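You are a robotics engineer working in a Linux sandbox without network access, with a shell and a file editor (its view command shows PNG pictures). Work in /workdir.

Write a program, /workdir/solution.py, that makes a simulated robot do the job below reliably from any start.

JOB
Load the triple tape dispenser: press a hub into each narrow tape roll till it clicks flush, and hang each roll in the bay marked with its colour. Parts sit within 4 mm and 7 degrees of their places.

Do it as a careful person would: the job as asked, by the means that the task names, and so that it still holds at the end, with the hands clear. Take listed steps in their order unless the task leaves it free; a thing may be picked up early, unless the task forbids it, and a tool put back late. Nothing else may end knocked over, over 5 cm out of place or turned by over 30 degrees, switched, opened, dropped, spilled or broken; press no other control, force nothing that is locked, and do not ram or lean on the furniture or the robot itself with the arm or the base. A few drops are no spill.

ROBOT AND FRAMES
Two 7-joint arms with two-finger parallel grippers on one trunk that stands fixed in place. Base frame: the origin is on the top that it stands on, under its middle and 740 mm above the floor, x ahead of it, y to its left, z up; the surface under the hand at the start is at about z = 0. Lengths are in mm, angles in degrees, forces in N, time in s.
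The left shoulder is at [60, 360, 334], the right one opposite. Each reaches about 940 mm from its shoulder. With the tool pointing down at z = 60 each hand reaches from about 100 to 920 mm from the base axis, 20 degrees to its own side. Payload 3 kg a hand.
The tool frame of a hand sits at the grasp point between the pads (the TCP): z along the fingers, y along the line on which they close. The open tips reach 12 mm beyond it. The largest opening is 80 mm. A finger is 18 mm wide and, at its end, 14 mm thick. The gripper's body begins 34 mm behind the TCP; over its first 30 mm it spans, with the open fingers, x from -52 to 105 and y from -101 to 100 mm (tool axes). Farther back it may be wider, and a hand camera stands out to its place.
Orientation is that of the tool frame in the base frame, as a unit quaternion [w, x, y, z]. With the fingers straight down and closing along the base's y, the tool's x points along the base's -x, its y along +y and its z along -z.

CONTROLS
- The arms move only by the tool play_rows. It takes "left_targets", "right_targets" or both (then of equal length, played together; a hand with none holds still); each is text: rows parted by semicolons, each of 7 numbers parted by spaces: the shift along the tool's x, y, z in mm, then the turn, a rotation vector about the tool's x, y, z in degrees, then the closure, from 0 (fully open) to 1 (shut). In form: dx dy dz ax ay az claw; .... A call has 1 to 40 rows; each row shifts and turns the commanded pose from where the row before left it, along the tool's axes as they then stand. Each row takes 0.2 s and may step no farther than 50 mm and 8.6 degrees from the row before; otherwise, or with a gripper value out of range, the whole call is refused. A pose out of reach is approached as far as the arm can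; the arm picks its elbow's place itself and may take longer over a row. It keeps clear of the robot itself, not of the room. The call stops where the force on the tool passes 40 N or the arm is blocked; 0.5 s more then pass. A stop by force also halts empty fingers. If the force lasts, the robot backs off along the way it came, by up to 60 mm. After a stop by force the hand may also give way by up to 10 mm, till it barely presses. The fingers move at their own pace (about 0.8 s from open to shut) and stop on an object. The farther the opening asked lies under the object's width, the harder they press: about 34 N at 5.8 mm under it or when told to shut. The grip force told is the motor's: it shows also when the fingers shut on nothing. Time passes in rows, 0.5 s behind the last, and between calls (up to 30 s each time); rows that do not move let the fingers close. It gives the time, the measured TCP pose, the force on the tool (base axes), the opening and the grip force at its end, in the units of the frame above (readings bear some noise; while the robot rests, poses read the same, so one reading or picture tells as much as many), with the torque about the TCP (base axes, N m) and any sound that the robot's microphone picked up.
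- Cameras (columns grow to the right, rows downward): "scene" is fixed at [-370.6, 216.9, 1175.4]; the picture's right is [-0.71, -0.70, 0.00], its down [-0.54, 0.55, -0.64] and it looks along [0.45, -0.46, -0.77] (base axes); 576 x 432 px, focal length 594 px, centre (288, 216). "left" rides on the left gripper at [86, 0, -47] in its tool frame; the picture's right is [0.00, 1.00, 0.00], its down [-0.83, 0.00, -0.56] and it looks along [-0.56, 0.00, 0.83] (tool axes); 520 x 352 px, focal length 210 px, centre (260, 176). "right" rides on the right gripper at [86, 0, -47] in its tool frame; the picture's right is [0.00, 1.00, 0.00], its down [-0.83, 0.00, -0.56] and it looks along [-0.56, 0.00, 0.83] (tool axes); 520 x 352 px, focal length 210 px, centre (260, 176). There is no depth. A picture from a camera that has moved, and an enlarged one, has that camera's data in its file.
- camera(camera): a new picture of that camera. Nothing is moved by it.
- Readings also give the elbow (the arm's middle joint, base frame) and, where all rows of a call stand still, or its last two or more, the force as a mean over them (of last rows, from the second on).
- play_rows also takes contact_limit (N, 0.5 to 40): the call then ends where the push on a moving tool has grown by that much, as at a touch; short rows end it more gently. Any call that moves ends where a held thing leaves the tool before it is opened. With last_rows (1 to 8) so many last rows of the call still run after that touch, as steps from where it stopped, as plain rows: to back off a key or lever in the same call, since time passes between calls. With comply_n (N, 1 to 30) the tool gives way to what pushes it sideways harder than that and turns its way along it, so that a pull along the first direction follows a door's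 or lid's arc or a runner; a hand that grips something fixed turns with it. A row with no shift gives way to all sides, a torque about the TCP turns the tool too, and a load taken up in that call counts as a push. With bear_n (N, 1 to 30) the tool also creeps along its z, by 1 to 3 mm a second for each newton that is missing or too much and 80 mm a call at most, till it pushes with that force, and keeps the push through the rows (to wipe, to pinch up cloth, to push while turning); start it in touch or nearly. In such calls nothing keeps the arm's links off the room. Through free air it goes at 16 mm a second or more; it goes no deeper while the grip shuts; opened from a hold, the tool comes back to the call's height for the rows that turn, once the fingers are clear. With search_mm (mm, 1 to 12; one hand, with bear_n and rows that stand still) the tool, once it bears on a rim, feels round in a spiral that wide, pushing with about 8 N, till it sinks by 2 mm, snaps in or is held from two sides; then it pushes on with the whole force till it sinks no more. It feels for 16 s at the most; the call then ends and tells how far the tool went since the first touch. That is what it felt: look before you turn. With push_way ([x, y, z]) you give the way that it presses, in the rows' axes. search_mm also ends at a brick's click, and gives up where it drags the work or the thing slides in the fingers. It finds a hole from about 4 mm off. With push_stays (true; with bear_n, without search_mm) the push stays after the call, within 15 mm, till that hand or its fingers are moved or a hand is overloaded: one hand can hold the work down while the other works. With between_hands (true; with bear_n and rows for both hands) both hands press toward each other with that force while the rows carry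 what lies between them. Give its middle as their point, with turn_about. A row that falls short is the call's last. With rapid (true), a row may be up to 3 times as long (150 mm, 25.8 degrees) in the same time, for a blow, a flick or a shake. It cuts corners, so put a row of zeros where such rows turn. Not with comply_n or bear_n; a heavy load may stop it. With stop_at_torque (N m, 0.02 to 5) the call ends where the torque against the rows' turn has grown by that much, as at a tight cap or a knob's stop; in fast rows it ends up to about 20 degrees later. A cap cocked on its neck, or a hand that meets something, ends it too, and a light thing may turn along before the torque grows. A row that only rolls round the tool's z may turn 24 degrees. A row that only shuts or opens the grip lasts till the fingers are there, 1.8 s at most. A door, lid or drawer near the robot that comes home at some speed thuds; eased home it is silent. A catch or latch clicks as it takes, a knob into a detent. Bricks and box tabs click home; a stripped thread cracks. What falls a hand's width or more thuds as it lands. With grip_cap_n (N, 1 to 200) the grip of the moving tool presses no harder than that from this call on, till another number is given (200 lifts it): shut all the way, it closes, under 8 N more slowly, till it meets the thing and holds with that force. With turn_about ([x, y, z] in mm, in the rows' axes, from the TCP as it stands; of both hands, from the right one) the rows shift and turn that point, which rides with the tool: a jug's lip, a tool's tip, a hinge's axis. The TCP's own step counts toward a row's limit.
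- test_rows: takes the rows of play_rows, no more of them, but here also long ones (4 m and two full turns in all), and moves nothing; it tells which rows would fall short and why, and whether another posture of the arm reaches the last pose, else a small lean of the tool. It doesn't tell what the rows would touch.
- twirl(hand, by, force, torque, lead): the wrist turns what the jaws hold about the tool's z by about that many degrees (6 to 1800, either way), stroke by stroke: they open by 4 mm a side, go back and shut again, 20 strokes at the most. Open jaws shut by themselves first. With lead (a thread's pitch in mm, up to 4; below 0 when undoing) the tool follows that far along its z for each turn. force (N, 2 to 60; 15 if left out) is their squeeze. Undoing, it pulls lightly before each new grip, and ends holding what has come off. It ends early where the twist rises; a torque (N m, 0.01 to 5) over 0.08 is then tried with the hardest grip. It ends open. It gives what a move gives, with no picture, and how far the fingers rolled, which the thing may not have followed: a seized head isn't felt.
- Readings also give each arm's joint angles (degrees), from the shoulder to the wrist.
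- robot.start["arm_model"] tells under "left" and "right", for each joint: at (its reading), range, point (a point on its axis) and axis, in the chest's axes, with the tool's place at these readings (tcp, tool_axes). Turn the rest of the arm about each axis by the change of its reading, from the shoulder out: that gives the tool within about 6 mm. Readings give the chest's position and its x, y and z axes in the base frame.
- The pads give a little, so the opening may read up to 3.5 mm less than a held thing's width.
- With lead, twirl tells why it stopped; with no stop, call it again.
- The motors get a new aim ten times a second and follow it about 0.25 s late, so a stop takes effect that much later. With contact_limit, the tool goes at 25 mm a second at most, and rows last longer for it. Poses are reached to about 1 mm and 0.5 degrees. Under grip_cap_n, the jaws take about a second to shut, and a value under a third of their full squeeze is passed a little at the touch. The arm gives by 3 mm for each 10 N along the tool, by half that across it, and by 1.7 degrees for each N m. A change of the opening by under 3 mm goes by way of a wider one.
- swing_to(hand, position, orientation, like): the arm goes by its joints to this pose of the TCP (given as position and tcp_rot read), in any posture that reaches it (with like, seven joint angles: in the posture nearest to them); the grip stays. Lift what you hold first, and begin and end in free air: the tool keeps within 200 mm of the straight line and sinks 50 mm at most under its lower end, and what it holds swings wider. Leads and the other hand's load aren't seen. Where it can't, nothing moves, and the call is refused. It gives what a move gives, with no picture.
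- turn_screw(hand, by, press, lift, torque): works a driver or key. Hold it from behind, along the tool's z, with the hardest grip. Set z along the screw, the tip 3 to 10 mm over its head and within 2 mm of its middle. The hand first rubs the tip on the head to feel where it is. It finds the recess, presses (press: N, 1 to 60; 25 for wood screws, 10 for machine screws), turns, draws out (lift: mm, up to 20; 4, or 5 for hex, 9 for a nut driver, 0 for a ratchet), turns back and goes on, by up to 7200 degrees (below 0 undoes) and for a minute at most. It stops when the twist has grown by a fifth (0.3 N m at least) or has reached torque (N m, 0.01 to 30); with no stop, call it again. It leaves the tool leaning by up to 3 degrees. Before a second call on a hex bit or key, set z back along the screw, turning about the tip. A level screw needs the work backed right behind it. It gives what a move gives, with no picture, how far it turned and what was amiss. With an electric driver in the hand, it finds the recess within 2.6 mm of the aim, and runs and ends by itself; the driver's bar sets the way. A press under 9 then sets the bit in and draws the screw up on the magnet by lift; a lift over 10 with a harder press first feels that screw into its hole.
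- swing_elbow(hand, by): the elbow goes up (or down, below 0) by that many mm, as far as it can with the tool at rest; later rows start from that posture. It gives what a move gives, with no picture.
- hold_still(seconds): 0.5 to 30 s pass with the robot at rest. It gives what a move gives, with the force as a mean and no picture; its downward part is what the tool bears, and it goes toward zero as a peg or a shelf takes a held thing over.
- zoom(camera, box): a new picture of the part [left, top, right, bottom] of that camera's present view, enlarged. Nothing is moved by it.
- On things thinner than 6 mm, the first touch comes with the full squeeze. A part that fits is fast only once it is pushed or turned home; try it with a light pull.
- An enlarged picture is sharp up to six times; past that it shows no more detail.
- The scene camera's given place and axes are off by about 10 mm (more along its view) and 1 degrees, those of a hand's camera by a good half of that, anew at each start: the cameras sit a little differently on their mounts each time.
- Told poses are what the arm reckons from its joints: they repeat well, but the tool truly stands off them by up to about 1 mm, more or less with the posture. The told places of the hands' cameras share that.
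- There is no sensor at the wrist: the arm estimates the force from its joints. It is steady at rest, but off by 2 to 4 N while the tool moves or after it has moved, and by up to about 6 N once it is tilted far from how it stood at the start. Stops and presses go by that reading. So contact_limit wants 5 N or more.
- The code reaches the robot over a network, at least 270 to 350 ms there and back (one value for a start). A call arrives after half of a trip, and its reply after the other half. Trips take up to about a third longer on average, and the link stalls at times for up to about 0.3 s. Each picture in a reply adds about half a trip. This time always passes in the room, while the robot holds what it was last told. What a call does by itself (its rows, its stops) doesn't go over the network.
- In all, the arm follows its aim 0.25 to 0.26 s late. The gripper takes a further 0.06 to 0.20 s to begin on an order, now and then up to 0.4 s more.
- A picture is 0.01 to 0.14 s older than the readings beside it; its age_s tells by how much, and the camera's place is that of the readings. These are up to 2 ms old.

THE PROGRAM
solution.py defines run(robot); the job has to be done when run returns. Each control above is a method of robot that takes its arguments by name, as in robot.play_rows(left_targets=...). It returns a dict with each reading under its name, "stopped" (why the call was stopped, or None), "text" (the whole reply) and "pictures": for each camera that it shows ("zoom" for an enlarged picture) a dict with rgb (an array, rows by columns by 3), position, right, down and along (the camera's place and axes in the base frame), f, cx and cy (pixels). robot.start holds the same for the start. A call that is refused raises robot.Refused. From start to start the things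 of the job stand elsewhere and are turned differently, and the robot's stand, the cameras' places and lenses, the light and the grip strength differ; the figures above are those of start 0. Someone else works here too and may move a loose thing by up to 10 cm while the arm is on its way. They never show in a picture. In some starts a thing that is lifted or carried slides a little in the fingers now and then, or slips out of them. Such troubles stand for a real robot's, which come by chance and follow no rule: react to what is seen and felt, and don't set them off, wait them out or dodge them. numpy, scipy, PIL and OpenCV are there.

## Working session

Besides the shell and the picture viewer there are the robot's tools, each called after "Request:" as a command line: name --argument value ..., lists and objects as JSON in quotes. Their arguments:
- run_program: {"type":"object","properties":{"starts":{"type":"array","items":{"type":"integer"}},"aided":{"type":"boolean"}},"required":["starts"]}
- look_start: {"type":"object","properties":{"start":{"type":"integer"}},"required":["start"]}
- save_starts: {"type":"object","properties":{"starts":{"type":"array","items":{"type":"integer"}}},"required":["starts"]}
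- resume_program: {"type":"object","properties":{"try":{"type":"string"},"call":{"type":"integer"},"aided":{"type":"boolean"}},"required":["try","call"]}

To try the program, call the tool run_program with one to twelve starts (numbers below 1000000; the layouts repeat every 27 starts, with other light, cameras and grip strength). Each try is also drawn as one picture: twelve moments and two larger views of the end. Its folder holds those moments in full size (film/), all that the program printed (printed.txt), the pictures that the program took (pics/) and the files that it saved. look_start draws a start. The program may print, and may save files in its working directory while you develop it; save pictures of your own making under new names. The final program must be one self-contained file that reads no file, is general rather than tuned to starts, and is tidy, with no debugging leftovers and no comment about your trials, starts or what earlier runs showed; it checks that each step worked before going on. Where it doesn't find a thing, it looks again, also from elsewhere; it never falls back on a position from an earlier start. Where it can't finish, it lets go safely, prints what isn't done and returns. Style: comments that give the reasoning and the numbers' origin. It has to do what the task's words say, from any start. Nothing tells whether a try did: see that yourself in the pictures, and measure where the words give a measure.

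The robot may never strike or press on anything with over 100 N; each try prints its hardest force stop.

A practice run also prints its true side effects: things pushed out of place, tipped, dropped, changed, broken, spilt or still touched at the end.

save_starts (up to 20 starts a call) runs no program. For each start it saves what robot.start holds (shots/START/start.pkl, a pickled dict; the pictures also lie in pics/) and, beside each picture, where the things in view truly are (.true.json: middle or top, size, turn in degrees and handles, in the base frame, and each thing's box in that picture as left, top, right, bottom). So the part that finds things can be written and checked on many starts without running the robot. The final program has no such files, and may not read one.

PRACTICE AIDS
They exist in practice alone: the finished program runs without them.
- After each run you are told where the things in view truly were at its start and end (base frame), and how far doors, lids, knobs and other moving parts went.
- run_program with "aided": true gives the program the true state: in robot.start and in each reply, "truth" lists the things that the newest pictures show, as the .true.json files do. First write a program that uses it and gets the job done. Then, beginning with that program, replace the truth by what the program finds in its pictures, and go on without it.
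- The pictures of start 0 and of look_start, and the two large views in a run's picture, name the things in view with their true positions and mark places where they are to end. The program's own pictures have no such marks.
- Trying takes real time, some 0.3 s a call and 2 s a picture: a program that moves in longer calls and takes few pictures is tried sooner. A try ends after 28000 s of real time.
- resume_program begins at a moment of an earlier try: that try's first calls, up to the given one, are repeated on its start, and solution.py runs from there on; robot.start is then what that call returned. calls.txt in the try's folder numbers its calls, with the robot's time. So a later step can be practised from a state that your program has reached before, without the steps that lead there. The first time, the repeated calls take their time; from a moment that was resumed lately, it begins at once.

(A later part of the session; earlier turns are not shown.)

```bash
cd /workdir && cat src/c_motion.py && cat src/d_bench.py
```

```text
# ------------------------------------------------------------------------------------ motion

SHOULDER = np.array([60.0, -360.0, 334.0])  # the right one
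DOWN = np.diag([1.0, -1.0, -1.0])           # fingers down, camera side toward x
# From the arm's model: each joint's axis and the link behind it.
LINKS = [(Z, 0 * Z), (Y, 0 * Z), (Z, 82.5 * X + 316 * Z), (Y, 384 * Z - 82.5 * X),
         (Z, 0 * Z), (Y, -88 * X), (Z, 207 * Z)]
# Where the arm is at ease: within the joints' ranges, and with the elbow about upright (joint 3).
LOWEST = np.array([-161, -96, -30, 9, -161, -30, -206])
HIGHEST = np.array([161, 96, 30, 172, 161, 176, 116])


def down(yaw, pitch=0.0):
    """Tool axes with the camera side toward yaw. A positive pitch raises that side."""
    return rot(yaw * Z) @ DOWN @ rot(pitch * Y)


def chain(joints):
    """The frames of the right arm's joints and of its tool: 3 is the elbow, 4 the wrist."""
    frames = [Pose(SHOULDER)]
    for angle, (axis, link) in zip(joints, LINKS):
        frames.append(frames[-1] @ Pose(R=rot(angle * axis)) @ Pose(link))
    return frames


def follow(joints, tool):
    """The joint angles after a short straight move, for which the arm turns its joints least."""
    for share in (0.5, 1, 1):
        *frames, end = chain(joints)
        axes = np.array([joint.R @ axis for joint, (axis, _) in zip(frames, LINKS)])
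        speeds = np.c_[np.radians(np.cross(axes, end.p - [joint.p for joint in frames])), axes]
        miss = np.r_[tool.p - end.p, rotvec(tool.R @ end.R.T)]
        joints = joints + share * miss @ np.linalg.pinv(speeds)
    return joints


def posture(tool):
    """The right arm's joint angles for a pose with the elbow straight up, or None.

    Each angle of the last joint fixes the wrist's place and so the arm; the right one has
    joint 6 square to the forearm. The ranges leave room for the elbow's drift.
    """
    q7 = np.radians(np.arange(-198.0, 108.0))
    cos, sin = np.cos(q7)[:, None], np.sin(q7)[:, None]
    x6, y6 = cos * tool.R[:, 0] - sin * tool.R[:, 1], sin * tool.R[:, 0] + cos * tool.R[:, 1]
    wrist = tool.p + 88 * x6 - 207 * tool.axis - SHOULDER
    upper, fore = np.hypot(82.5, 316), np.hypot(82.5, 384)
    bend = np.clip((norm(wrist) ** 2 - upper ** 2 - fore ** 2) / (2 * upper * fore), -1, 1)
    q4 = np.arccos(bend) + np.arctan2(82.5, 316) + np.arctan2(82.5, 384)
    q1 = np.arctan2(wrist[:, 1], wrist[:, 0])
    q2 = np.arctan2(norm(wrist[:, :2]), wrist[:, 2]) - np.arctan2(
        82.5 - 82.5 * np.cos(q4) + 384 * np.sin(q4), 316 + 82.5 * np.sin(q4) + 384 * np.cos(q4))
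    x4, y4, z4 = Rotation.from_euler("ZY", np.c_[q1, q2 + q4]).as_matrix().transpose(2, 0, 1)
    q5 = np.arctan2(-(x4 * y6).sum(1), (y4 * y6).sum(1))
    q6 = np.arctan2(-(z4 * x6).sum(1), z4 @ tool.axis)
    joints = np.degrees(np.c_[q1, q2, 0 * q1, q4, q5, q6, q7])
    skew = abs((z4 * y6).sum(1))
    skew += ((joints < [-140, -90, -1, 40, -95, -25, -200])
             | (joints > [140, 90, 1, 171, 95, 170, 110])).any(1)
    return joints[skew.argmin()] if skew.min() < 0.015 else None


def to_polar(tool):
    """A pose as the arm sees it: 1 / reach, azimuth, height, wrist turn and two tilts."""
    lean = np.cross(tool.axis, -Z)
    upright = rot(unit(lean + 1e-9) * np.degrees(np.arcsin(min(1, norm(lean))))) @ tool.R
    azimuth = bearing(tool.p - SHOULDER)
    turn = (azimuth + 180 - bearing(upright[:, 0]) + 225) % 360 - 225  # joint 7's range
    return np.r_[1 / apart(tool.p, SHOULDER), azimuth, tool.p[2], turn,
                 rotvec(upright.T @ tool.R)[:2]]


def from_polar(polar):
    nearness, azimuth, z, turn, tilt_x, tilt_y = polar
    x, y, _ = SHOULDER + rot(azimuth * Z)[:, 0] / nearness
    return Pose([x, y, z], down(azimuth + 180 - turn) @ rot([tilt_x, tilt_y, 0]))


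def through(corners):
    """Poses a row apart that lead from the first corner through the others."""
    poses = []
    for one, other in zip(corners, corners[1:]):
        a, b = to_polar(one), to_polar(other)
        n = int(np.ceil(max(norm(other.p - one.p) / 32, abs(b - a)[3:].max() / 7) - 0.2))
        poses += [from_polar(a + (b - a) * (i + 1) / n) for i in range(n)]
    return [*poses[:-1], corners[-1]]


# Points on the hand's hull in the tool frame: the gripper's body, the box on its back, the
# camera with its stalk, and the wrist.
HAND = np.r_[grid([-25, 0, 25], np.linspace(-100, 100, 9), [-34, -70, -105]),
             grid([-52], [-13, 13], [-40, -82]),
             grid([88], [-16, 16], [-34, -80]), grid([65, 105], [-16, 16], [-57]),
             *(55 * spokes(8) - z * Z for z in (130, 190, 250))]


def finger_points(opening):
    """Points on both fingers. They are 14 thick at the pads and flare out behind them."""
    finger = np.concatenate([grid([-9, 0, 9], [0, thick], [z])
                             for z, thick in ((12, 14), (0, 15), (-12, 21), (-24, 28))])
    finger[:, 1] += opening / 2
    return np.r_[finger, finger * [1, -1, 1]]


def drum_points(radius):
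    return np.r_[radius * spokes(16) + HALF * Z, radius * spokes(16) - HALF * Z]


class Arm:
    """One arm with its gripper, and its latest readings."""

    def __init__(self, robot, side):
        self.robot, self.side = robot, side
        self.sounds = []
        self.note(robot.start)
        self.closure = float(np.clip(1 - self.opening / 80, 0, 1))

    def note(self, reply):
        w, x, y, z = reply[f"{self.side}_tcp_rot"]
        self.pose = Pose(reply[f"{self.side}_position"],
                         Rotation.from_quat([x, y, z, w]).as_matrix())
        self.opening = reply[f"{self.side}_opening"]
        self.joints = np.array(reply[f"{self.side}_joint angles"])
        self.stopped = reply.get("stopped")
        # A hub's catch snaps as it takes and pops as it lets go.
        self.sounds += re.findall("snap|pop", reply.get("text", "").partition("heard")[2])

    def play(self, rows, **options):
        for first in range(0, len(rows), 40):
            text = ";".join(" ".join(f"{v:.3f}" for v in (*row, self.closure))
                            for row in rows[first:first + 40])
            self.note(self.robot.play_rows(**{f"{self.side}_targets": text}, **options))
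            if self.stopped:
                break

    def rows(self, poses, step):
        rows, now = [], self.pose
        for pose in poses:
            turn = rotvec(now.R.T @ pose.R)
            n = int(max(norm(pose.p - now.p) / step, norm(turn) / 8)) + 1
            rows += [(*(pose.p - now.p) / n @ now.R @ rot(turn * i / n), *turn / n)
                     for i in range(n)]
            now = pose
        return rows

    def go(self, *poses, step=40):
        """Moves through free air, where any stop is a setback."""
        self.play(self.rows(poses, step))
        if self.stopped or norm(self.pose.p - poses[-1].p) > 12:
            raise Setback(f"the {self.side} hand did not get there ({self.stopped})")

    def feel(self, *poses, step=5):
        """Moves slowly till it touches something; tells how far from the goal it ended."""
        # The force reading wanders by up to 4 N in motion, so 8 N is a sure touch.
        self.play(self.rows(poses, step), contact_limit=8)
        return norm(self.pose.p - poses[-1].p)

    def jaws(self, opening):
        if abs(1 - opening / 80 - self.closure) > 0.01:
            self.closure = 1 - opening / 80
            self.play([np.zeros(6)])
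            if self.stopped:  # a stop halts the fingers too
                self.play([np.zeros(6)])

    def holds(self, width):
        """Whether the shut fingers are on something this wide; the pads give up to 3.5 mm."""
        return self.closure == 1 and width - 3.5 < self.opening < width + 3

    def swing(self, pose, like):
        x, y, z, w = Rotation.from_matrix(pose.R).as_quat().tolist()
        self.note(self.robot.swing_to(hand=self.side, position=pose.p.tolist(),
                                      orientation=[w, x, y, z], like=list(map(float, like))))
        if self.stopped:
            raise Setback(f"the {self.side} arm was stopped ({self.stopped})")


# The pose of a held part in the tool frame, its width between the pads, and the opening on the
# way in. That leaves 9 to 13 mm of play a side, as far as the hub's rim and the bore allow.
Grip = collections.namedtuple("Grip", "pose width opening")


def pin_grip(pitch, cant=0):
    """Across the pin, with the fingertips 2 mm over the hub's web."""
    tool = Pose((17.5 + abs(pitch) / 15 + abs(cant) / 2) * Z, rot(cant * X) @ down(0, pitch))
    return Grip(tool.inverse(), 2 * PIN_R, 28.0)


def wall_grip(pitch, side):
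    """On a roll's wall, with the fingertips 4 mm over its lower face."""
    tool = Pose([0, side * WALL_R, 4 + abs(pitch) / 10], down(0, pitch))
    return Grip(tool.inverse(), ROLL_R - BORE_R, 36.0)


def edge_grips(radius):
    """On both faces of a standing part. On a roll the fingertips end 3.5 mm short of the hub's
    face, as they would push the hub out of its catch."""
    return [Grip(Pose((radius - 2.7) * Z, frame(Y, X)), 2 * HALF, opening)
            for opening in (50.0, BAY_OPENING)]


BAY_OPENING = 31.0  # any wider, and the fingers would touch the roll in the next bay
PITCHES = (0, 10, 20, 30, 45, -10, -20, -35)  # leaning reaches parts beside an arm's foot
PIN_GRIPS = [pin_grip(pitch) for pitch in PITCHES]
# A hub can tip by 16 degrees on its pin, so in a tight place the hand may lean sideways too.
CANTED_GRIPS = [pin_grip(pitch, cant) for pitch in PITCHES for cant in (14, -14)]
WALL_GRIPS = [wall_grip(pitch, side) for pitch in PITCHES[:5] for side in (1, -1)]


def way_out(tool, grip):
    """The direction in which open fingers leave the part: along its axle, or straight back."""
    return -tool.axis if abs(grip.pose.axis[1]) > 0.9 else (tool @ grip.pose).axis


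def above(tool, back=15.0, up=Z):
    """Where a hold is approached from: 35 up, which frees pin and bore, then back along the
    fingers, which stays in reach beside the arm's foot."""
    return tool + (35 * up - back * tool.axis)

# --------------------------------------------------------------------------------- the bench

class Part:
    """A roll (with its colour) or a hub, where it was last seen."""

    def __init__(self, pose, colour=None):
        self.pose, self.colour = pose, colour
        self.name = f"the {colour} roll" if colour else "a hub"
        self.radius = ROLL_R if colour else HUB_R
        self.outline = roll_outline(colour) if colour else hub_outline
        self.set_aside = False


TURNS = [Pose(R=face @ rot(turn * Z)) for face in (np.eye(3), DOWN) for turn in range(0, 360, 10)]


def parts_in(view):
    rolls = [Part(pose, colour) for colour in BAY_X if (pose := lying_roll(view, colour))]
    return rolls + [Part(pose) for pose in standing_hubs(view)]


class Bench:
    """What is known of the bench, and where the right hand has room on it."""

    def __init__(self):
        self.dispenser = self.board = None
        self.rolls, self.hubs = {}, []  # the hubs are those that are not in a roll
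        # The colours that have a hub in them, and those of them whose hub has snapped home.
        self.filled, self.pressed = set(), set()

    def parts(self, but=()):
        return [part for part in (*self.rolls.values(), *self.hubs) if part not in but]

    def add(self, part):
        """Notes a part that was seen, unless it is known already. A hub may be in a roll."""
        if part.colour:
            self.rolls.setdefault(part.colour, part)
            self.rolls = {c: self.rolls[c] for c in BAY_X if c in self.rolls}
            return
        around = {c for c, roll in self.rolls.items() if norm(part.pose.p - roll.pose.p) < 18}
        self.filled |= around
        if not around and all(norm(part.pose.p - hub.pose.p) > 30 for hub in self.hubs):
            self.hubs.append(part)

    def missing(self):
        return ([Part(None, colour) for colour in BAY_X if colour not in self.rolls]
                + [Part(None) for _ in range(3 - len(self.hubs) - len(self.filled))])

    def move_dispenser(self, pose):
        for roll in list(filter(self.hangs, self.parts())):
            roll.pose = pose @ self.dispenser.inverse() @ roll.pose
        self.dispenser = pose

    def at_hand(self):
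        """The parts that are not finished and have nothing on them."""
        return [part for part in self.parts() if not self.hangs(part) and not self.covered(part)]

    def bare(self, part):
        return part.colour is not None and part.colour not in self.filled

    def unhung(self):
        return [c for c in BAY_X if c not in self.rolls or not self.hangs(self.rolls[c])]

    def blockers(self, but=()):
        return [(part.pose, part.radius) for part in self.parts(but)]

    def bay(self, colour):
        return self.dispenser @ Pose([BAY_X[colour], SLOT_Y, AXLE_Z], frame(X, Y))

    def hangs(self, part):
        if part.colour not in self.pressed:
            return False
        off = self.bay(part.colour).inverse() @ part.pose
        return norm(off.p) < 8 and off.tilt < 7  # with a pin out of its slot it is 12 or more off

    def seated(self, part):
        """Whether it is a roll that lies flat over a hole; the pin has 10 mm of play there."""
        off = part.pose.p - HALF * Z - self.board(HOLES)
        return part.colour is not None and part.pose.tilt < 3 and norm(off).min() < 6

    @property
    def wall(self):
        """The side wall's y at its nearest.

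        The work place ends 610 or more to the right of the dispenser and 335 of the roll board,
        and the robot's stand needs the room up to -550.
        """
        clues = [thing.p[1] - room for thing, room in ((self.dispenser, 610), (self.board, 335))
                 if thing]
        return min(max(clues, default=0), -550)

    def gaps(self, points, but=()):
        """The distance from each point to anything known."""
        # The feet of both arms, as wide as the robot keeps clear of them, and its pole.
        gaps = [to_cylinder(points - [x, y, 0], radius, 340)
                for x, y, radius in ((60, 360, 102), (60, -360, 102), (0, 0, 65))]
        for part in self.parts(but):
            local = part.pose.local(points)
            gaps += [to_cylinder(local, part.radius, HALF), to_cylinder(local, PIN_R, PIN_HALF)]
        if self.dispenser:
            gaps.append(to_dispenser(self.dispenser.local(points)))
        return np.min([*gaps, points[:, 1] - self.wall], axis=0)

    def gap(self, points, but=()):
        return self.gaps(points, but).min()

    def overhang(self, points):
        """How far the points reach, on average, to where other things may stand.

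        Leaflets stand at the back, from x = 440 on and to 330 right of the dispenser; they are
        265 high and lean back by half that. Another job's parts, 45 high, begin 345 left of it.
        """
        x, y, z = points.T
        y = y - self.dispenser.p[1] if self.dispenser else 0 * y
        leaflet = np.minimum.reduce([x - 440 - 0.45 * z, 285 - z, y + 330])
        return np.maximum(leaflet, np.minimum(y - 345, 55 - z)).clip(0).mean()

    def room(self, tool, opening, part=None):
        """The hand's least distance to anything; the fingers may touch the given part."""
        hull = tool(HAND)
        return min(self.gap(hull, [part]), hull[:, 2].min() - BOARD_Z,
                   self.gap(tool(finger_points(opening)), [part]))

    def elbow_room(self, joints):
        """The distance of the elbow's housing, which reaches 125, to the side wall."""
        return -np.inf if joints is None else chain(joints)[3].p[1] - 125 - self.wall

    def foresee(self, joints, poses):
        """How many of the poses the arm will follow at ease, and how many clear of the wall."""
        least = min(self.elbow_room(joints) - 1, 0)
        easy = len(poses)
        for count, pose in enumerate(poses):
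            joints = follow(joints, pose)
            room = self.elbow_room(joints)
            if room < 15 or (joints.clip(LOWEST, HIGHEST) != joints).any():
                easy = min(easy, count)
            if room < least:
                return easy, count
        return easy, len(poses)

    def best_hold(self, place, grip, part):
        """The best tool pose that has the part at this place in this grip, and its cost.

        Rolls and hubs are round and alike on both faces, so the hand is free to turn about
        their axle and to come from either side.
        """
        best = (np.inf, None)
        for turn in TURNS:
            tool = place @ turn @ grip.pose.inverse()
            out = way_out(tool, grip)
            joints = posture(tool) if tool.axis[2] < -0.5 and out[2] > -0.2 else None
            if joints is None or abs(joints[4]) > 70:
                continue
            cost = (0.4 * tool.tilt + 0.1 * abs(joints[4]) + 0.03 * abs(joints[6])
                    + 0.5 * max(0, joints[3] - 162) + 5 * self.overhang(tool(HAND)))
            if cost > best[0]:
                continue
            poses = [tool, above(tool)] + ([above(tool, up=out)] if out[2] < 0.9 else [])
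            elbow = min(self.elbow_room(posture(pose)) for pose in poses)
            if elbow < 10:
                continue
            room = min(self.room(pose, grip.opening, part) for pose in poses)
            cost += 0.12 * max(0, 18 - room) ** 2 + max(0, 45 - elbow)
            if room > 3 and cost < best[0]:
                best = (cost, tool)
        return best

    def free(self, spot, part, margin=4):
        """Whether the part could lie at the spot."""
        return self.gap(spot + 0.9 * drum_points(part.radius), [part]) > margin and all(
            apart(other.pose.p, spot) > part.radius + other.radius + margin
            for other in self.parts(but=[part]) if other.pose.tilt < 45)

    def covered(self, part):
        """Whether another part lies on it or in it."""
        return any(apart(other.pose.p, part.pose.p) < part.radius + other.radius - 12
                   and other.pose.p[2] > part.pose.p[2] + (-5 if part.colour else 5)
                   for other in self.parts(but=[part]) if other.pose.tilt < 60)

    def spare_spot(self, part):
        """The nearest empty place on the bench where the arm can take the part at any lean."""
        def cost(spot):
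            return (apart(spot, part.pose.p) + 10 * max(0, abs(apart(spot, SHOULDER) - 450) - 110)
                    + 20 * max(0, ROLL_R + part.radius + 15 - apart(spot, holes).min())
                    + sum(1000 * (not self.free(spot, part, margin)) for margin in (5, 20, 45)))

        holes = self.board(HOLES)
        ys = self.dispenser.p[1] + np.arange(-440, 281, 30)
        return min(grid(range(170, 381, 30), ys, [0]), key=cost)

    def within_reach(self, tool):
        """The pose, moved out from the arm's foot as far as the arm needs to take it."""
        outward = unit((tool.p - SHOULDER) * [1, 1, 0])
        for extra in np.arange(0, 540 - apart(tool.p, SHOULDER), 10):
            pose = tool + extra * outward
            if self.elbow_room(posture(pose)) > 30 and apart(pose(HAND), SHOULDER).min() > 104:
                return pose
        return tool

    def way(self, start, goal, opening, part, grip, lowest=0):
        """The lowest clear way round the arm's foot; a part that slips has not far to fall."""
        def room(tool):
            load = (tool @ grip.pose)(drum_points(part.radius)) if part else tool.p[None]
            over = self.overhang(np.r_[tool(HAND), load])
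            return min(self.room(tool, opening, part), self.gap(load, [part]),
                       load[:, 2].min() - BOARD_Z, 25) - 10 * over

        needed = min(room(start), room(goal), 22) - 2
        if apart(start.p, goal.p) > 170:  # rise first, in case something is moved into the way
            lowest = max(lowest, goal.p[2] - 60)
        best = (-np.inf, None)
        heights = [z for z in (0, 110, 160, 200, 260, 330) if z >= lowest]
        for height, straighten in itertools.product(heights, (False, True)):
            ends = [self.within_reach(end + max(0, height - end.p[2]) * Z) for end in (start, goal)]
            if straighten:  # a leaning hand sweeps wide as it turns
                ends[1:1] = [from_polar(to_polar(end) * [1, 1, 1, 1, 0, 0]) for end in ends]
            poses = map(self.within_reach, through([start, *ends, goal])[:-1])
            poses = through([start, *poses, goal])
            least = min(map(room, poses))
            if least > needed:
                return poses
            if least - height / 100 > best[0]:
                best = (least - height / 100, poses)
        return best[1]


def calibrate(views):
    """Finds how the camera sits on its mount, from marks and pins seen from several sides."""
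    # The camera's told place has a small steady offset from the told TCP, which moves go by.
    offset = np.mean([view.offset for view in views], axis=0)
    sights = []  # view, pixel, height, and how sure that is: a hub may stand on bench or board
    for view in views:
        view.correct(np.zeros(6), offset)
        dispenser = dispenser_in(view)
        if dispenser:
            marks = dispenser([[x, MARK_Y, MARK_Z] for x in BAY_X.values()])
            sights += [(view, pixel, MARK_Z, 0.3) for pixel in view.pixel(marks)]
        for hub in standing_hubs(view):
            hub, support = fit([view], hub, pin_outline, FLAT, (2, 1.5))
            if support > 0.8:
                sights.append((view, view.pixel(hub(PIN_HALF * Z)), 2 * PIN_HALF + 1.5, 3.0))

    def misses(x):
        for view in views:
            view.correct(x[:6], offset)
        errors = [x[:3] / 5, x[3:6] / 0.6]  # a mount is off by about 5 mm and 0.6 degrees
        for point, group in zip(x[6:].reshape(-1, 3), groups):
            errors.append([(point[2] - group[0][2]) / group[0][3]])
            errors += [(view.pixel(point) - pixel) / 0.25 for view, pixel, _, _ in group]
        return np.concatenate(errors)

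    def spot(sight):
        return sight[0].ground(sight[1], sight[2])

    mount = np.zeros(6)
    for tolerance, loss in ((24, "soft_l1"), (8, "cauchy")):
        groups = [group for group in clusters(sights, spot, tolerance) if len(group) > 1]
        if sum(map(len, groups)) < 9:
            raise Setback("too few marks and pins were seen to calibrate the camera")
        x = least_squares(misses, np.r_[mount, *(spot(group[0]) for group in groups)],
                          loss=loss, f_scale=2).x
        mount = x[:6]
        misses(x)
    return mount, offset


def clusters(items, place, tolerance):
    groups = []
    for item in items:
        for group in groups:
            if apart(np.mean([place(member) for member in group], axis=0), place(item)) < tolerance:
                group.append(item)
                break
        else:
            groups.append([item])
    return groups


def settle(views, part, guess):
    """A part's pose from several views; level or upright at its resting height if that fits."""
    pose, support = fit(views, guess, part.outline, FREE, (10, 6, 4, 2.5, 1.5))
    # It rests on the bench or a board: on a face, on its pin's end or on its edge.
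    if pose.tilt < 4:
        heights, axes, freedom = [HALF, PIN_HALF], frame(Z, X), FLAT
    elif pose.tilt > 86:
        heights, axes, freedom = [part.radius], frame(pose.axis * [1, 1, 0], Z), ON_EDGE
    else:
        return pose, support
    height = min(*heights, *np.add(heights, BOARD_Z), key=lambda z: abs(z - pose.p[2]))
    if abs(height - pose.p[2]) > 4.5:
        return pose, support
    return fit(views, Pose([*pose.p[:2], height], axes), part.outline, freedom, (3, 2, 1.5))
```

```bash
cd /workdir && cat src/e_job.py
```

```text
# ----------------------------------------------------------------------------------- the job

# The left arm goes by way of LEFT_VIA to wait high over its own side, with its elbow up.
LEFT_VIA = Pose([350, 250, 550], down(180))
LEFT_PARK, LEFT_PARK_JOINTS = Pose([328, 172, 895], down(145, -65)), [35, -45, 0, 100, 0, 60, 0]
# Where the bench is looked at from: x, and y from the dispenser. Each view spans 600 by 900.
SURVEY = [(330, -270), (340, 60), (300, 260), (190, -240), (170, 200), (410, -400), (380, -90)]
SWING_Z = 150.0  # the hand may sink while the arm changes its posture
MOST_STEPS, MOST_SETBACKS = 100, 40  # an undisturbed job takes 13 steps


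class Job:
    def __init__(self, robot):
        self.robot = robot
        self.arm, self.left = Arm(robot, "right"), Arm(robot, "left")
        self.bench = Bench()
        self.calibration = None
        self.view = None              # the latest picture
        self.held = self.grip = None  # what the hand holds, and how

    # Moving and looking

    def travel(self, goal):
        """Goes to the goal. The elbow drifts sideways on the way, which costs reach and may bring
        it to the wall; before it does, it is set upright where there is air under the hand."""
        arm, bench = self.arm, self.bench
        trip = (arm.pose, goal, arm.opening, self.held, self.grip)
        poses = bench.way(*trip)
        if bench.foresee(arm.joints, poses)[0] < len(poses):
            poses = bench.way(*trip, lowest=SWING_Z)
        upright = False
        while poses:
            count, clear = bench.foresee(arm.joints, poses)
            if count < len(poses):
                halts = [i for i, pose in enumerate([arm.pose, *poses])
                         if pose.p[2] > SWING_Z and (i or not upright)] or [len(poses)]
                count = max((i for i in halts if i <= count), default=halts[0])
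            if count > clear:
                raise Setback("the elbow would touch the wall")
            if count:
                arm.go(*poses[:count])
            poses, upright = poses[count:], True
            if poses and (joints := posture(arm.pose)) is not None:
                with contextlib.suppress(self.robot.Refused):
                    arm.swing(arm.pose, joints)

    def look(self):
        picture = self.robot.camera(camera="right")["pictures"]["right"]
        self.view = View(picture, self.arm.pose, self.arm.opening)
        if self.calibration:
            self.view.correct(*self.calibration)
        return self.view

    def look_over(self, x, y, z=320.0, turn=None, pitch=30.0):
        """A picture from above (x, y). At a pitch of 30 the camera looks straight down."""
        out = np.array([x, y, SHOULDER[2]]) - SHOULDER
        short = max(0, norm(out) - 560)
        if turn is None:  # where the arm falls short, the picture's long side points outward
            turn = 80 if short else 0
        tool = Pose([x, y, z] - short * unit(out), down(bearing(out) + 180 - turn, pitch))
        self.travel(self.bench.within_reach(tool))
        if not self.held:
            self.arm.jaws(80)
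        return self.look()

    def look_at(self, points, near):
        """A picture that shows the points, from a pose as close to the given one as will do."""
        def cost(tool):
            view = self.view.moved(tool, self.arm.opening).past(self.load(tool))
            slant = 1 - unit(view.eye.p - points)[:, 2].min()
            room = self.bench.room(tool, view.opening, self.held)
            return (600 * (1 - view.shows(points).mean()) + 1000 * max(0, slant - 0.25)
                    + 0.3 * norm(tool.p - near.p) + 100 * self.bench.overhang(tool(HAND))
                    + 30 * max(0, 15 - room) + 1000 * (self.bench.elbow_room(posture(tool)) < 30))

        shifts = [0 * Z, *50 * spokes(8), *100 * spokes(8), *150 * spokes(8)]
        self.travel(min((self.bench.within_reach(near + shift) for shift in shifts), key=cost))
        return self.look()

    def load(self, tool):
        return [(tool @ self.grip.pose, self.held.radius)] if self.held else []

    def view_of(self, part, view):
        """The view, less what the hand's load and the other things hide of this part."""
        return view.past(self.bench.blockers(but=[part, self.held]) + self.load(view.tool),
                         self.bench.dispenser)

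    def begin(self, shift):
        """Clears the bench of the left arm, and calibrates the right hand's camera."""
        if self.left.pose.p[2] < 800:
            for arm in (self.left, self.arm):  # first up, clear of the leaflets
                arm.go(arm.pose + max(0, 340 - arm.pose.p[2]) * Z)
            self.left.go(LEFT_VIA)
            self.left.swing(LEFT_PARK, LEFT_PARK_JOINTS)
        views = [self.look_over(330 + shift, -40), self.look_over(430, -310 + shift)]
        landmarks = [hub.p for view in views for hub in standing_hubs(view)]
        for pose in filter(None, map(dispenser_in, views)):
            self.bench.dispenser = pose
            landmarks.append(pose(MARK_Y * Y))
        if not landmarks:
            raise Setback("neither a hub nor the dispenser is in sight")
        # Turn the wrist over the landmark where the arm is most at ease.
        x, y, _ = min(landmarks, key=lambda p: abs(apart(p, SHOULDER) - 420) + abs(p[0] - 280))
        views += [self.look_over(x + shift, y, 200, turn, 0) for turn in (80, -5, -90, -175)]
        self.calibration = calibrate(views)
        return views

    # Finding the things

    def survey(self, views=(), shift=0):
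        """Finds all the things anew, from more and more places till none is missing."""
        seen = {view: parts_in(view) for view in views}
        if self.bench.pressed:  # the bays show best from straight above
            view = self.look_over(*self.bench.bay("green").p[:2] + shift)
            seen[view] = parts_in(view)
        for count, (x, y) in enumerate(SURVEY):
            middle = self.bench.dispenser.p[1] if self.bench.dispenser else 0
            view = self.look_over(x + shift, middle + y + shift)
            seen[view] = parts_in(view)
            if count and not (missing := self.gather(seen, thorough=count > 1)):
                return
        raise Setback(f"not found: {', '.join(missing)}")

    def gather(self, seen, thorough):
        """Merges the sightings of the views into the bench; tells what is missing."""
        bench, views = self.bench, list(seen)
        if not any(map(self.locate_dispenser, reversed(views))):
            return ["the dispenser"]
        sights = [(view, part) for view in reversed(views) for part in seen[view]]
        bench.rolls, bench.hubs = {}, []
        for colour in (*BAY_X, None):
            if colour in bench.filled and (pose := self.hanging(colour, views)):
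                bench.rolls[colour] = Part(pose, colour)
            groups = clusters([s for s in sights if s[1].colour == colour],
                              lambda sight: sight[1].pose.p, 15)
            for group in sorted(groups, key=len, reverse=True):
                part = group[0][1]
                part.pose, support = settle([view for view, _ in group], part, part.pose)
                if len(group) > 1 and support > 0.55:
                    bench.add(part)
        for part in bench.missing() if thorough else []:
            part.pose = self.search(part, views)
            if part.pose:
                bench.add(part)
        board = roll_board([view.past(bench.blockers()) for view in views])
        bench.board = board or bench.board
        return [part.name for part in bench.missing()] + ([] if board else ["the roll board"])

    def search(self, part, views):
        """The pose of a part that may be anywhere and any way up, or None."""
        def vacant(points):
            return self.bench.gaps(points, but=[part]) > 3

        best = (None, 0.42)
        for middle in colour_clouds(views, part.colour or "dark", vacant):
            steep = sorted((view for view in views if view.shows(middle)),
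                           key=lambda view: -unit(view.eye.p - middle)[2])[:3]
            steep = [self.view_of(part, view) for view in steep]
            pose, support = settle(steep, part, any_pose(steep, part.colour or "dark", middle))
            if support > best[1] and self.bench.gap(pose(drum_points(part.radius)), [part]) > -45:
                best = (pose, support)
        return best[0]

    def hanging(self, colour, views):
        """The pose of this roll if it stands in its bay."""
        views = [view.past([], self.bench.dispenser) for view in views]
        pose, support = fit(views, self.bench.bay(colour), roll_outline(colour),
                            np.array([0.5, 0.5, 2, 0.3, 0.3, 0]), (4, 2.5, 1.5))
        rim = pose(drum_points(ROLL_R) * [1, 1, 0.8])
        coloured = max(share_of(view, colour, rim) for view in views)
        return pose if support > 0.5 and coloured > 0.5 else None

    def locate_dispenser(self, view):
        """Updates the dispenser's pose; tells whether the view shows it."""
        view = view.past(self.load(view.tool))
        if pose := dispenser_in(view):
            mark = pose([0, MARK_Y, MARK_Z])
            guess = pose + (view.ground(view.pixel(mark), MARK_Z) - mark)
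            self.bench.move_dispenser(fit([view], guess, marks_outline, FLAT_TURN, (3, 1.5))[0])
        return pose is not None

    def seek_dispenser(self):
        x, y, _ = self.bench.dispenser(MARK_Y * Y)
        if not any(self.locate_dispenser(self.look_over(min(x + dx, 440), y + dy))
                   for dx, dy in ((30, 0), (110, 110), (0, -130), (-60, 130))):
            raise Setback("the dispenser's marks are not in sight")

    def find(self, part, near):
        """Looks at a part from close by and updates its pose. Gives the view."""
        bench = self.bench
        rim, dispenser = part.pose(drum_points(part.radius + 8)), bench.dispenser
        whole = self.look_at(rim, near)
        if dispenser_has_moved(whole, dispenser):
            self.seek_dispenser()
            if apart(dispenser.p, bench.dispenser.p) > 8:
                raise Moved("the dispenser has been moved")
            whole = self.look_at(rim, near)
        view = self.view_of(part, whole)
        pose, support = settle([view], part, part.pose)
        if support < 0.6:
            pose = next((seen.pose for seen in parts_in(whole) if seen.colour == part.colour
                         and bench.gap(seen.pose.p[None], [part]) > 0), None)
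            pose = pose or self.search(part, [whole])
            if pose is None or apart(pose.p, part.pose.p) > 130:
                raise Setback(f"{part.name} is no longer where it was")
        shift, part.pose = apart(pose.p, part.pose.p), pose
        if shift > 8 or bench.hangs(part):
            raise Moved(f"{part.name} has moved")
        return view

    # Taking and putting down

    def hold_for(self, place, grip, part):
        tool = self.bench.best_hold(place, grip, part)[1]
        if tool is None:
            raise Setback(f"there is no room for the hand with {part.name}")
        return tool

    def grasp(self, part, grip):
        arm = self.arm
        arm.jaws(grip.opening)
        views = [self.find(part, above(self.hold_for(part.pose, grip, part), 100))]
        tool = self.hold_for(part.pose, grip, part)
        self.travel(above(tool, up=way_out(tool, grip)))
        # A second, slanted view gives height and tilt, and shows that the part is still there.
        views.append(self.view_of(part, self.look()))
        pose, _ = settle(views, part, part.pose)
        if fit(views[1:], pose, part.outline, FREE / 50, (2, 1.5))[1] < 0.4:
            raise Moved(f"{part.name} has moved")
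        part.pose = turned_like(pose, tool @ grip.pose)
        tool = part.pose @ grip.pose.inverse()
        if arm.feel(tool + 30 * way_out(tool, grip), tool) > 4:
            raise Setback(f"the fingers met something on the way to {part.name}")
        arm.sounds.clear()
        arm.jaws(0)
        if not arm.holds(grip.width):
            raise Setback(f"the fingers missed {part.name}")
        self.held, self.grip = part, grip._replace(pose=arm.pose.inverse() @ part.pose)

    def take(self, part, grip):
        self.grasp(part, grip)
        self.arm.go(self.arm.pose + 30 * Z, above(self.arm.pose), step=15)

    def check_grip(self, view):
        """Measures how the held part sits now; it can slide and pivot between the pads."""
        part, guess = self.held, self.grip.pose
        if not self.arm.holds(self.grip.width):
            raise Setback(f"{part.name} has slipped out of the hand")
        # The pads set it square to them, and it stays so.
        closing = np.round(abs(guess.R[1]))
        square = frame(guess.axis * (Y if closing[2] else X + Z), guess.R[:, 0])
        guess = Pose(R=square @ guess.R.T) @ guess
        pose, support = fit([view], view.tool @ guess, part.outline,
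                            np.r_[10 - 8 * closing, 0.5 + 10 * closing], (14, 8, 5, 3, 2))
        if support < 0.45:
            raise Setback(f"{part.name} does not sit in the hand as it should")
        self.grip = self.grip._replace(pose=view.tool.inverse() @ pose)

    def aim(self, tool):
        """Looks at the held part again, and shifts its hold by what it has slid since."""
        place = tool @ self.grip.pose
        self.check_grip(self.look())
        return turned_like(place, tool @ self.grip.pose) @ self.grip.pose.inverse()

    def release(self):
        arm = self.arm
        arm.jaws(self.grip.opening)
        self.held.pose, out = arm.pose @ self.grip.pose, way_out(arm.pose, self.grip)
        self.held = self.grip = None
        arm.go(arm.pose + 30 * out, above(arm.pose, up=out), step=20)

    def put(self, place):
        tool = self.hold_for(place, self.grip, self.held)
        self.travel(above(tool))
        tool = self.aim(tool)
        if self.arm.feel(tool + 25 * Z, tool) > 16:  # at a spare spot, a board may lie under it
            raise Setback(f"something is in the way of {self.held.name}")
        self.release()

    def carry(self, part, places, most=np.inf):
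        """Moves a part to the best of the places, given with their costs; tells if one would do."""
        bench = self.bench
        choices = [WALL_GRIPS] if bench.bare(part) else [PIN_GRIPS, CANTED_GRIPS]
        for grips in (*choices, edge_grips(part.radius)):
            best = (most, None, None)
            for grip in grips:
                first = bench.best_hold(part.pose, grip, part)[0]
                for place, cost in places.items():
                    cost += first + apart(place.p, part.pose.p) / 20
                    if cost < best[0]:
                        cost += bench.best_hold(place, grip, part)[0]
                    if cost < best[0]:
                        best = (cost, grip, place)
            if best[1]:
                self.take(part, best[1])
                self.put(best[2])
                return True
        return False

    # Pressing

    def check_seat(self, roll, grip):
        """Makes sure that the roll lies flat, and that a hole shows through its bore."""
        view = self.find(roll, above(self.hold_for(roll.pose, grip, roll), 120))
        hole, support = fit([view], Pose(roll.pose.p - HALF * Z), hole_outline, FLAT, (7, 4, 2))
        if roll.pose.tilt > 3 or support < 0.5 or apart(hole.p, roll.pose.p) > 7.5:
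            raise Setback(f"{roll.name} does not lie over a hole")

    def press(self, hub, roll, grip):
        arm = self.arm
        self.take(hub, grip)
        for _ in range(3):
            self.check_seat(roll, self.grip)
            self.check_grip(self.view)
            tool = self.hold_for(roll.pose, self.grip, roll)
            self.travel(above(tool))
            tool = self.aim(tool)
            view = self.view_of(roll, self.view)
            if fit([view], roll.pose, roll.outline, FLAT / 50, (3, 2))[1] < 0.3:
                continue  # the roll is gone from under the hub
            if arm.feel(tool + 32 * Z, tool, step=3) < 14:  # on the rim it stops 20 to 24 short
                self.bench.hubs.remove(hub)
                self.bench.filled.add(roll.colour)
                return self.push_home(roll)
            arm.go(above(tool), step=15)
        raise Setback(f"the hub does not enter {roll.name}")

    def push_home(self, roll):
        """Presses the hub down till it snaps; the board stops its drum flush with the roll."""
        arm = self.arm
        for force in (14, 25):
            arm.play([np.zeros(6)] * 8, bear_n=force, push_way=(-Z @ arm.pose.R).tolist())
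            proud = (arm.pose @ self.grip.pose).p[2] - BOARD_Z - HALF
            arm.play([np.r_[force / 4 * Z @ arm.pose.R, 0, 0, 0]])  # the arm gave 0.3 mm per N
            if arm.sounds[-1:] == ["snap"]:
                break
        self.release()
        # A hub that fell into the roll may have snapped before; it is then home, and silent.
        if arm.sounds[-1:] != ["snap"] and proud > 1:
            raise Setback(f"the hub has not snapped into {roll.name}")
        self.bench.pressed.add(roll.colour)

    # Hanging

    def hang(self, roll):
        arm, bench = self.arm, self.bench
        self.grip = self.grip._replace(opening=BAY_OPENING)
        for _ in range(3):
            marks = bench.dispenser(grid(range(-75, 76, 25), [MARK_Y - 18, MARK_Y + 18], [MARK_Z]))
            tool = self.hold_for(bench.bay(roll.colour), self.grip, roll)
            if not self.locate_dispenser(self.look_at(marks, above(tool, 115))):
                self.seek_dispenser()
            tool = self.hold_for(bench.bay(roll.colour), self.grip, roll)
            self.travel(tool + 110 * Z)
            tool = self.aim(tool)
            if dispenser_has_moved(self.view, bench.dispenser):
                continue
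            # At 85 up, the roll is 11 over the walls. On top of these its pins would stop 25 short.
            if arm.feel(tool + 85 * Z, tool + -2 * Z) < 12:
                break
            arm.go(tool + 110 * Z, step=15)
        else:
            raise Setback(f"{roll.name} does not go into its bay")
        self.release()
        roll.pose = self.hanging(roll.colour, [self.look()]) or roll.pose + 25 * Z
        if arm.sounds[-1:] == ["pop"]:
            bench.pressed.discard(roll.colour)
            raise Setback(f"the hub has come loose in {roll.name}")
        if not bench.hangs(roll):
            raise Setback(f"{roll.name} does not hang in its bay")

    # Choosing the next step. Each of these tells whether it found something to do.

    def pin_costs(self, part, place=None):
        return np.array([self.bench.best_hold(place or part.pose, grip, part)[0]
                         for grip in PIN_GRIPS])

    def seat_one(self):
        """Lays a roll over a hole of the board."""
        bench = self.bench
        moves = [(roll, Pose(hole + HALF * Z))
                 for roll in bench.at_hand() for hole in bench.board(HOLES)
                 if roll.colour not in {None, *bench.pressed} and not bench.seated(roll)
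                 and bench.free(hole, roll)]
        moves.sort(key=lambda move: apart(move[0].pose.p, move[1].p))
        return any(self.pin_costs(roll, place).min() < np.inf and self.carry(roll, {place: 0})
                   for roll, place in moves)

    def press_one(self):
        bench = self.bench
        seated = list(filter(bench.seated, bench.at_hand()))
        for roll in seated:
            if roll.colour in bench.filled - bench.pressed:  # its hub sits loose
                self.grasp(roll, PIN_GRIPS[self.pin_costs(roll).argmin()])
                self.push_home(roll)
                return True
        # A hub goes in with the lean that it was taken with, so pair them to suit both ends.
        hubs = [part for part in bench.at_hand() if not part.colour]
        rolls = list(filter(bench.bare, seated))[:len(hubs)]
        costs = {part: np.minimum(self.pin_costs(part), 1000) for part in rolls + hubs}
        hubs = min(itertools.permutations(hubs, len(rolls)), key=lambda hubs: sum(
            (costs[hub] + costs[roll]).min() for hub, roll in zip(hubs, rolls)))
        for hub, roll in zip(hubs, rolls):
            cost = costs[hub] + costs[roll]
            if cost.min() < min(costs[hub].min() + costs[roll].min() + 40, 1000):
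                self.press(hub, roll, PIN_GRIPS[cost.argmin()])
                return True
        return False

    def stand_one(self):
        """Stands a pressed roll on its edge: the hand takes the pin at a lean of 45 degrees, and
        leans as far the other way. It stands 38 beside a free hole, so wholly on the board."""
        bench = self.bench
        rolls = [part for part in bench.at_hand() if part.colour in bench.pressed]
        for most, roll in itertools.product((90, 150, np.inf), rolls):
            spots = [hole for hole in bench.board(HOLES) if bench.free(hole, roll)]
            spots += [bench.spare_spot(roll)] if most > 90 else []
            places = [Pose(spot + ROLL_R * Z + 38 * axle, frame(axle, Z))
                      for spot in spots for axle in spokes(16)]
            if self.carry(roll, {place: bench.best_hold(place, edge_grips(ROLL_R)[0], roll)[0]
                                 for place in places
                                 if bench.gap(place(drum_points(ROLL_R)), [roll]) > 10}, most):
                return True
        return False

    def hang_one(self):
        """Takes a standing roll by its faces and hangs it in its bay."""
        bench = self.bench
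        for roll, grip in itertools.product(bench.at_hand(), edge_grips(ROLL_R)):
            if (roll.colour in bench.pressed and roll.pose.tilt > 45
                    and bench.best_hold(roll.pose, grip, roll)[1]):
                self.take(roll, grip)
                self.hang(roll)
                return True
        return False

    def set_one_aside(self, parts):
        """Moves a part that is in the way, or hard to get at, to a spare spot.

        It is laid flat, unless it can only be taken by its faces, as in a bay.
        """
        for part in sorted(parts, key=lambda part: -part.pose.p[2]):
            spot = self.bench.spare_spot(part)
            places = {Pose(spot + part.radius * Z, frame(axle, Z)): 100 for axle in spokes(8)[:4]}
            places[Pose(spot + (HALF if self.bench.bare(part) else PIN_HALF) * Z)] = 0
            if not part.set_aside and self.carry(part, places):
                part.set_aside = True
                return True
        return False

    def step(self):
        """Does the next thing that is due. All hubs go in before a roll is hung, if they can."""
        bench = self.bench
        waiting = [part for part in bench.at_hand()
                   if not bench.seated(part) and part.colour not in bench.pressed]
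        if not (self.seat_one() or self.press_one() or self.set_one_aside(waiting)
                or self.hang_one() or self.stand_one() or self.set_one_aside(bench.at_hand())):
            raise Setback("the hand cannot get at the parts that are left")

    def let_go(self):
        """After a setback: sets down what is still held where it was, and draws the hand back."""
        arm = self.arm
        arm.note(self.robot.hold_still(seconds=1.0))
        if self.held and arm.sounds[-1:] == ["pop"]:
            self.bench.pressed.discard(self.held.colour)
        if self.held and arm.holds(self.grip.width):
            tool = self.hold_for(self.held.pose, self.grip, self.held)
            self.travel(above(tool))
            arm.feel(tool + 30 * Z, tool)
            self.release()
        else:
            self.held = self.grip = None
            arm.jaws(min(80, arm.opening + 8))
            if arm.pose.p[2] < 140:
                arm.go(arm.pose + -15 * arm.pose.axis, above(arm.pose), step=20)

    def set_down_here(self):
        """The last resort for a part that cannot be taken back."""
        if self.held and self.arm.holds(self.grip.width):
            self.arm.feel(self.arm.pose + (15 - self.arm.pose.p[2]) * Z)
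            self.release()


def run(robot):
    job = Job(robot)
    setbacks, known, upset = 0, False, False
    for _ in range(MOST_STEPS):
        try:
            if upset:
                job.let_go()
                upset = False
            if not known:
                shift = (0, 30, -20)[setbacks % 3]  # a new try looks from other places
                job.survey(() if job.calibration else job.begin(shift), shift)
                if not job.bench.unhung():
                    return
            job.step()
            known = bool(job.bench.unhung())  # the finished job gets a last look
        except (Setback, robot.Refused) as setback:
            print(f"Setback: {setback}")
            setbacks, known, upset = setbacks + 1, isinstance(setback, Moved), True
            if setbacks == MOST_SETBACKS:
                break
    for way_to_let_go in (job.let_go, job.set_down_here):
        with contextlib.suppress(Setback, robot.Refused):
            way_to_let_go()
    print(f"Not done: no roll hangs in these bays: {', '.join(job.bench.unhung())}")
```

```bash
cd /workdir && cat src/z_debug.py build.sh dev/drop.py dev/sum.py dev/lg.sh dev/rp.py dev/ed.py; ls runs | tail -12; ls runs/022_start41
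```

```text
# ---- development logging
import pickle, time, traceback, sys, builtins
np.set_printoptions(precision=1, suppress=True, linewidth=200)
LOGF = globals().get('LOGF', 'log.txt')
def log(*a, **k):
    with open(LOGF, 'a') as f: builtins.print(*a, file=f, **k)
def print(*a): builtins.print(*a); log('PRINT', *a)
def _fmt(a):
    if isinstance(a, Part) and a.pose is None: return a.name
    if isinstance(a, Part): return f'{a.colour or "hub"}{a.pose.p}t{a.pose.tilt:.1f}'
    if isinstance(a, Pose): return f'P{a.p}t{a.tilt:.1f}'
    if isinstance(a, Grip): return _fmt(a.pose)
    if isinstance(a, (list, tuple)): return '[' + ','.join(map(_fmt, a)) + ']'
    if isinstance(a, View): return 'V'
    if isinstance(a, dict): return '{}'
    if isinstance(a, float): return f'{a:.2f}'
    return str(a)
class Spy:
    def __init__(s, r):
        s.r = r; s.start = r.start; s.Refused = r.Refused; s.rec = [('start', {}, r.start)]; s.T = {}; s.cpu = time.process_time()
    def __getattr__(s, n):
        def call(**k):
            cpu = time.process_time() - s.cpu
            try: r = getattr(s.r, n)(**k)
            except s.Refused as e:
                s.rec.append((n, k, str(e))); log('REFUSED', n, e); raise
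            s.rec.append((n, k, r))
            h = 'left' if 'left_targets' in k or k.get('hand') == 'left' else 'right'
            if h + '_position' in r:
                ex = [l[:150] for l in r['text'].split('\n') if not l.startswith(('time', 'left', 'right', 'chest', 'stops so', 'hardest', 'head'))]
                log(f'   {len(s.rec)-1} {sys._getframe(2).f_code.co_name} {n[:4]} {h[0]} t{r["time"]} cpu{cpu:.1f}', r[h + '_position'], 'F', np.round(r[h + '_contact_force']).astype(int).tolist(), 'op', r[h + '_opening'], 'q', np.round(r[h + '_joint angles']).astype(int).tolist(), ex or '')
            else:
                log(f'   {len(s.rec)-1} {n}')
                for t in r.get('truth') or []:
                    if 'leaflet' in t['name'] or not ('tape' in t['name'] or 'hub' in t['name']): continue
                    key = (t['name'], tuple(t['centre']), t['tilt'])
                    if key not in s.T: s.T[key] = 1; log('      TRUE', t['name'], t['centre'], t['yaw'], t['tilt'])
            s.cpu = time.process_time()
            return r
        return call
def _trace(cls, names):
    for n in names:
        if not hasattr(cls, n): continue
        def wrap(f, n=n):
            def g(self, *a, **k):
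                log('>', n, *map(_fmt, a)); r = f(self, *a, **k)
                log('<', n, *[_fmt(x) for x in a if isinstance(x, Part)], '=', _fmt(r), 'grip', _fmt(self.grip))
                if n == 'survey': log('  BENCH', _fmt(self.bench.parts()), _fmt(self.bench.dispenser), _fmt(self.bench.board), self.bench.pressed)
                return r
            return g
        setattr(cls, n, wrap(getattr(cls, n)))
_trace(Job, 'survey gather search grasp put press push_home check_grip hang let_go'.split())
_fit = fit
def fit(views, guess, outline, *a, **k):
    r = _fit(views, guess, outline, *a, **k); f = sys._getframe(1); c = f.f_code.co_name
    if c == 'settle': c = f.f_back.f_code.co_name
    if hasattr(Job, c) and c not in ('gather','locate_dispenser') and (c!='hanging' or r[1]>0.4): log('      fit', c, len(views), outline.__name__, _fmt(r))
    return r
_cal = calibrate
def calibrate(v):
    r = _cal(v); log('CAL', np.round(r[0], 2).tolist(), r[1]); return r
_run = run
def run(robot):
    spy = Spy(robot)
    try: _run(spy)
    except Exception as e: log(*[f'  TB {f.name}:{f.lineno} {f.line}' for f in traceback.extract_tb(e.__traceback__) if f.name!='g'], sep='\n'); print('CRASH', repr(e))
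    if LOGF == 'log.txt': pickle.dump(spy.rec, open('rec.pkl', 'wb'))

MOST_SETBACKS=10
#!/bin/bash
cd /workdir
cat src/a_base.py src/b_vision.py src/c_motion.py src/d_bench.py src/e_job.py > dev/core.py
if [ "$1" = final ]; then cp dev/core.py solution.py; else cat dev/core.py src/z_debug.py $1 > solution.py; fi
python -c "import solution" && wc -l solution.py

# ---- practice only: opens the fingers on the way now and then, to exercise the recovery
import zlib
MOST_SETBACKS=14
_go=Arm.go;_ti=Job.__init__;DROPS=[]
def _init(self,robot):
    _ti(self,robot);self.arm.job=self;self.rng=np.random.default_rng(zlib.crc32(robot.start['pictures']['scene']['rgb'].tobytes()))
    self.which=set(self.rng.choice(range(1,14),4,replace=False).tolist());self.n=0;self.left_rows=None
Job.__init__=_init
_take=Job.take
def take(self,part,grip):
    self.left_rows=None;_take(self,part,grip);self.n+=1
    if self.n in self.which:self.left_rows=int(self.rng.integers(1,3 if self.bench.bare(part) else 20))
Job.take=take
def go(self,*poses,**k):
    j=getattr(self,'job',None)
    if j and j.held and j.left_rows is not None:
        if j.left_rows<=len(poses):
            n=j.left_rows;j.left_rows=None;_go(self,*poses[:n],**k);log('PRINT DROP',j.held.name,(self.pose@j.grip.pose).p,round((self.pose@j.grip.pose).tilt))
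            self.jaws(j.grip.width+14);self.jaws(0);raise Setback('practice drop')
        j.left_rows-=len(poses)
    _go(self,*poses,**k)
Arm.go=go
"""summary of runs: python dev/sum.py 019"""
import sys,glob,pickle,re,numpy as np
for d in sorted(glob.glob(f'/workdir/runs/{sys.argv[1]}_*'),key=lambda d:int(d.split('start')[-1])):
    try:L=open(d+'/log.txt').read().split('\n');R=pickle.load(open(d+'/rec.pkl','rb'))
    except Exception as e:print(d,e);continue
    steps=''.join({'survey':'S','put':'c','press':'p','hang':'h','let_go':'!'}.get(l.split()[1],'') for l in L if l.startswith('> '))
    print(d.split('/')[-1],int(d.split('start')[-1])%27,steps,'elbow',min(r['right_elbow'][1] for n,k,r in R if isinstance(r,dict) and 'right_elbow' in r))
    call=0
    for l in L:
        m=re.match(r'   (\d+) ',l)
        if m:call=m.group(1)
        if l.startswith(('PRINT','REFUSED','  TB')) or 'leant' in l or ('heard' in l and 'snap' not in l):print('    ',call,re.sub(' +',' ',l)[:210])
#!/bin/bash
# usage: lg.sh run from-pattern nlines
sed -n "/$2/,\$p" /workdir/runs/$1/log.txt | sed 's/ cpu[0-9.]*//; s/ play//; s/  */ /g; s/, /,/g; s/\[ /[/g' | cut -c1-190 | head -${3:-60}
"""helpers to look at a recorded run"""
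import sys,pickle,re;sys.path.insert(0,'/workdir/dev')
from core import *
from data import mont
np.set_printoptions(precision=1,suppress=True,linewidth=200)
def load(run):
    R=pickle.load(open(f'/workdir/runs/{run}/rec.pkl','rb'));L=open(f'/workdir/runs/{run}/log.txt').read()
    m=re.findall(r'CAL \[(.*?)\] \[(.*?)\]',L);cal=(np.array(eval(m[-1][0])),np.array(m[-1][1].split(),float)) if m else (np.zeros(6),np.zeros(3))
    def view(i):
        r=[r for n,k,r in R[:i+1] if isinstance(r,dict) and 'right_position' in r][-1];w,x,y,z=r['right_tcp_rot']
        v=View(R[i][2]['pictures']['right'],Pose(r['right_position'],Rotation.from_quat([x,y,z,w]).as_matrix()),r['right_opening']);v.correct(*cal);v.raw=R[i][2]['pictures']['right']['rgb'];v.truth=R[i][2].get('truth');return v
    return R,view
def draw(v,pose,outline,k=2,w=110):
    c=v.pixel(pose.p);M=np.array([[k,0,w*k-k*c[0]],[0,k,w*k-k*c[1]]]);im=cv2.warpAffine(v.raw,M,(int(2*w*k),int(2*w*k)),flags=cv2.INTER_CUBIC)
    im=np.clip((im/255)**0.7*300,0,255).astype(np.uint8)
    pts,pix,n,f=find_edges(v,pose,outline,2.5)
    for u in v.pixel(pose(pts)):cv2.circle(im,tuple(np.round(M@[*u,1]).astype(int)),1,(255,255,0),-1)
    for u in pix[f]:cv2.circle(im,tuple(np.round(M@[*u,1]).astype(int)),1,(0,255,255),-1)
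    return im
if __name__=='__main__':
    R,view=load(sys.argv[1]);I=list(map(int,sys.argv[2:]));mont([np.clip((view(i).raw/255)**.75*290,0,255) for i in I],min(len(I),2 if len(I)<5 else 3),'/tmp/a.png',I)
def edit(p,*pairs):
    p='/workdir/src/'+p;s=open(p).read()
    for a,b in pairs:
        assert a in s,(p,a)
        s=s.replace(a,b)
    open(p,'w').write(s)
def between(p,a,b,new):
    p='/workdir/src/'+p;s=open(p).read();i=s.index(a);j=s.index(b,i) if b else len(s);open(p,'w').write(s[:i]+new+s[j:])
021_start37
021_start38
021_start39
021_start40
022_start41
022_start42
022_start44
022_start45
022_start46
022_start47
022_start50
022_start62
calls.txt
film
film.png
log.txt
pics
printed.txt
rec.pkl
solution.py
```

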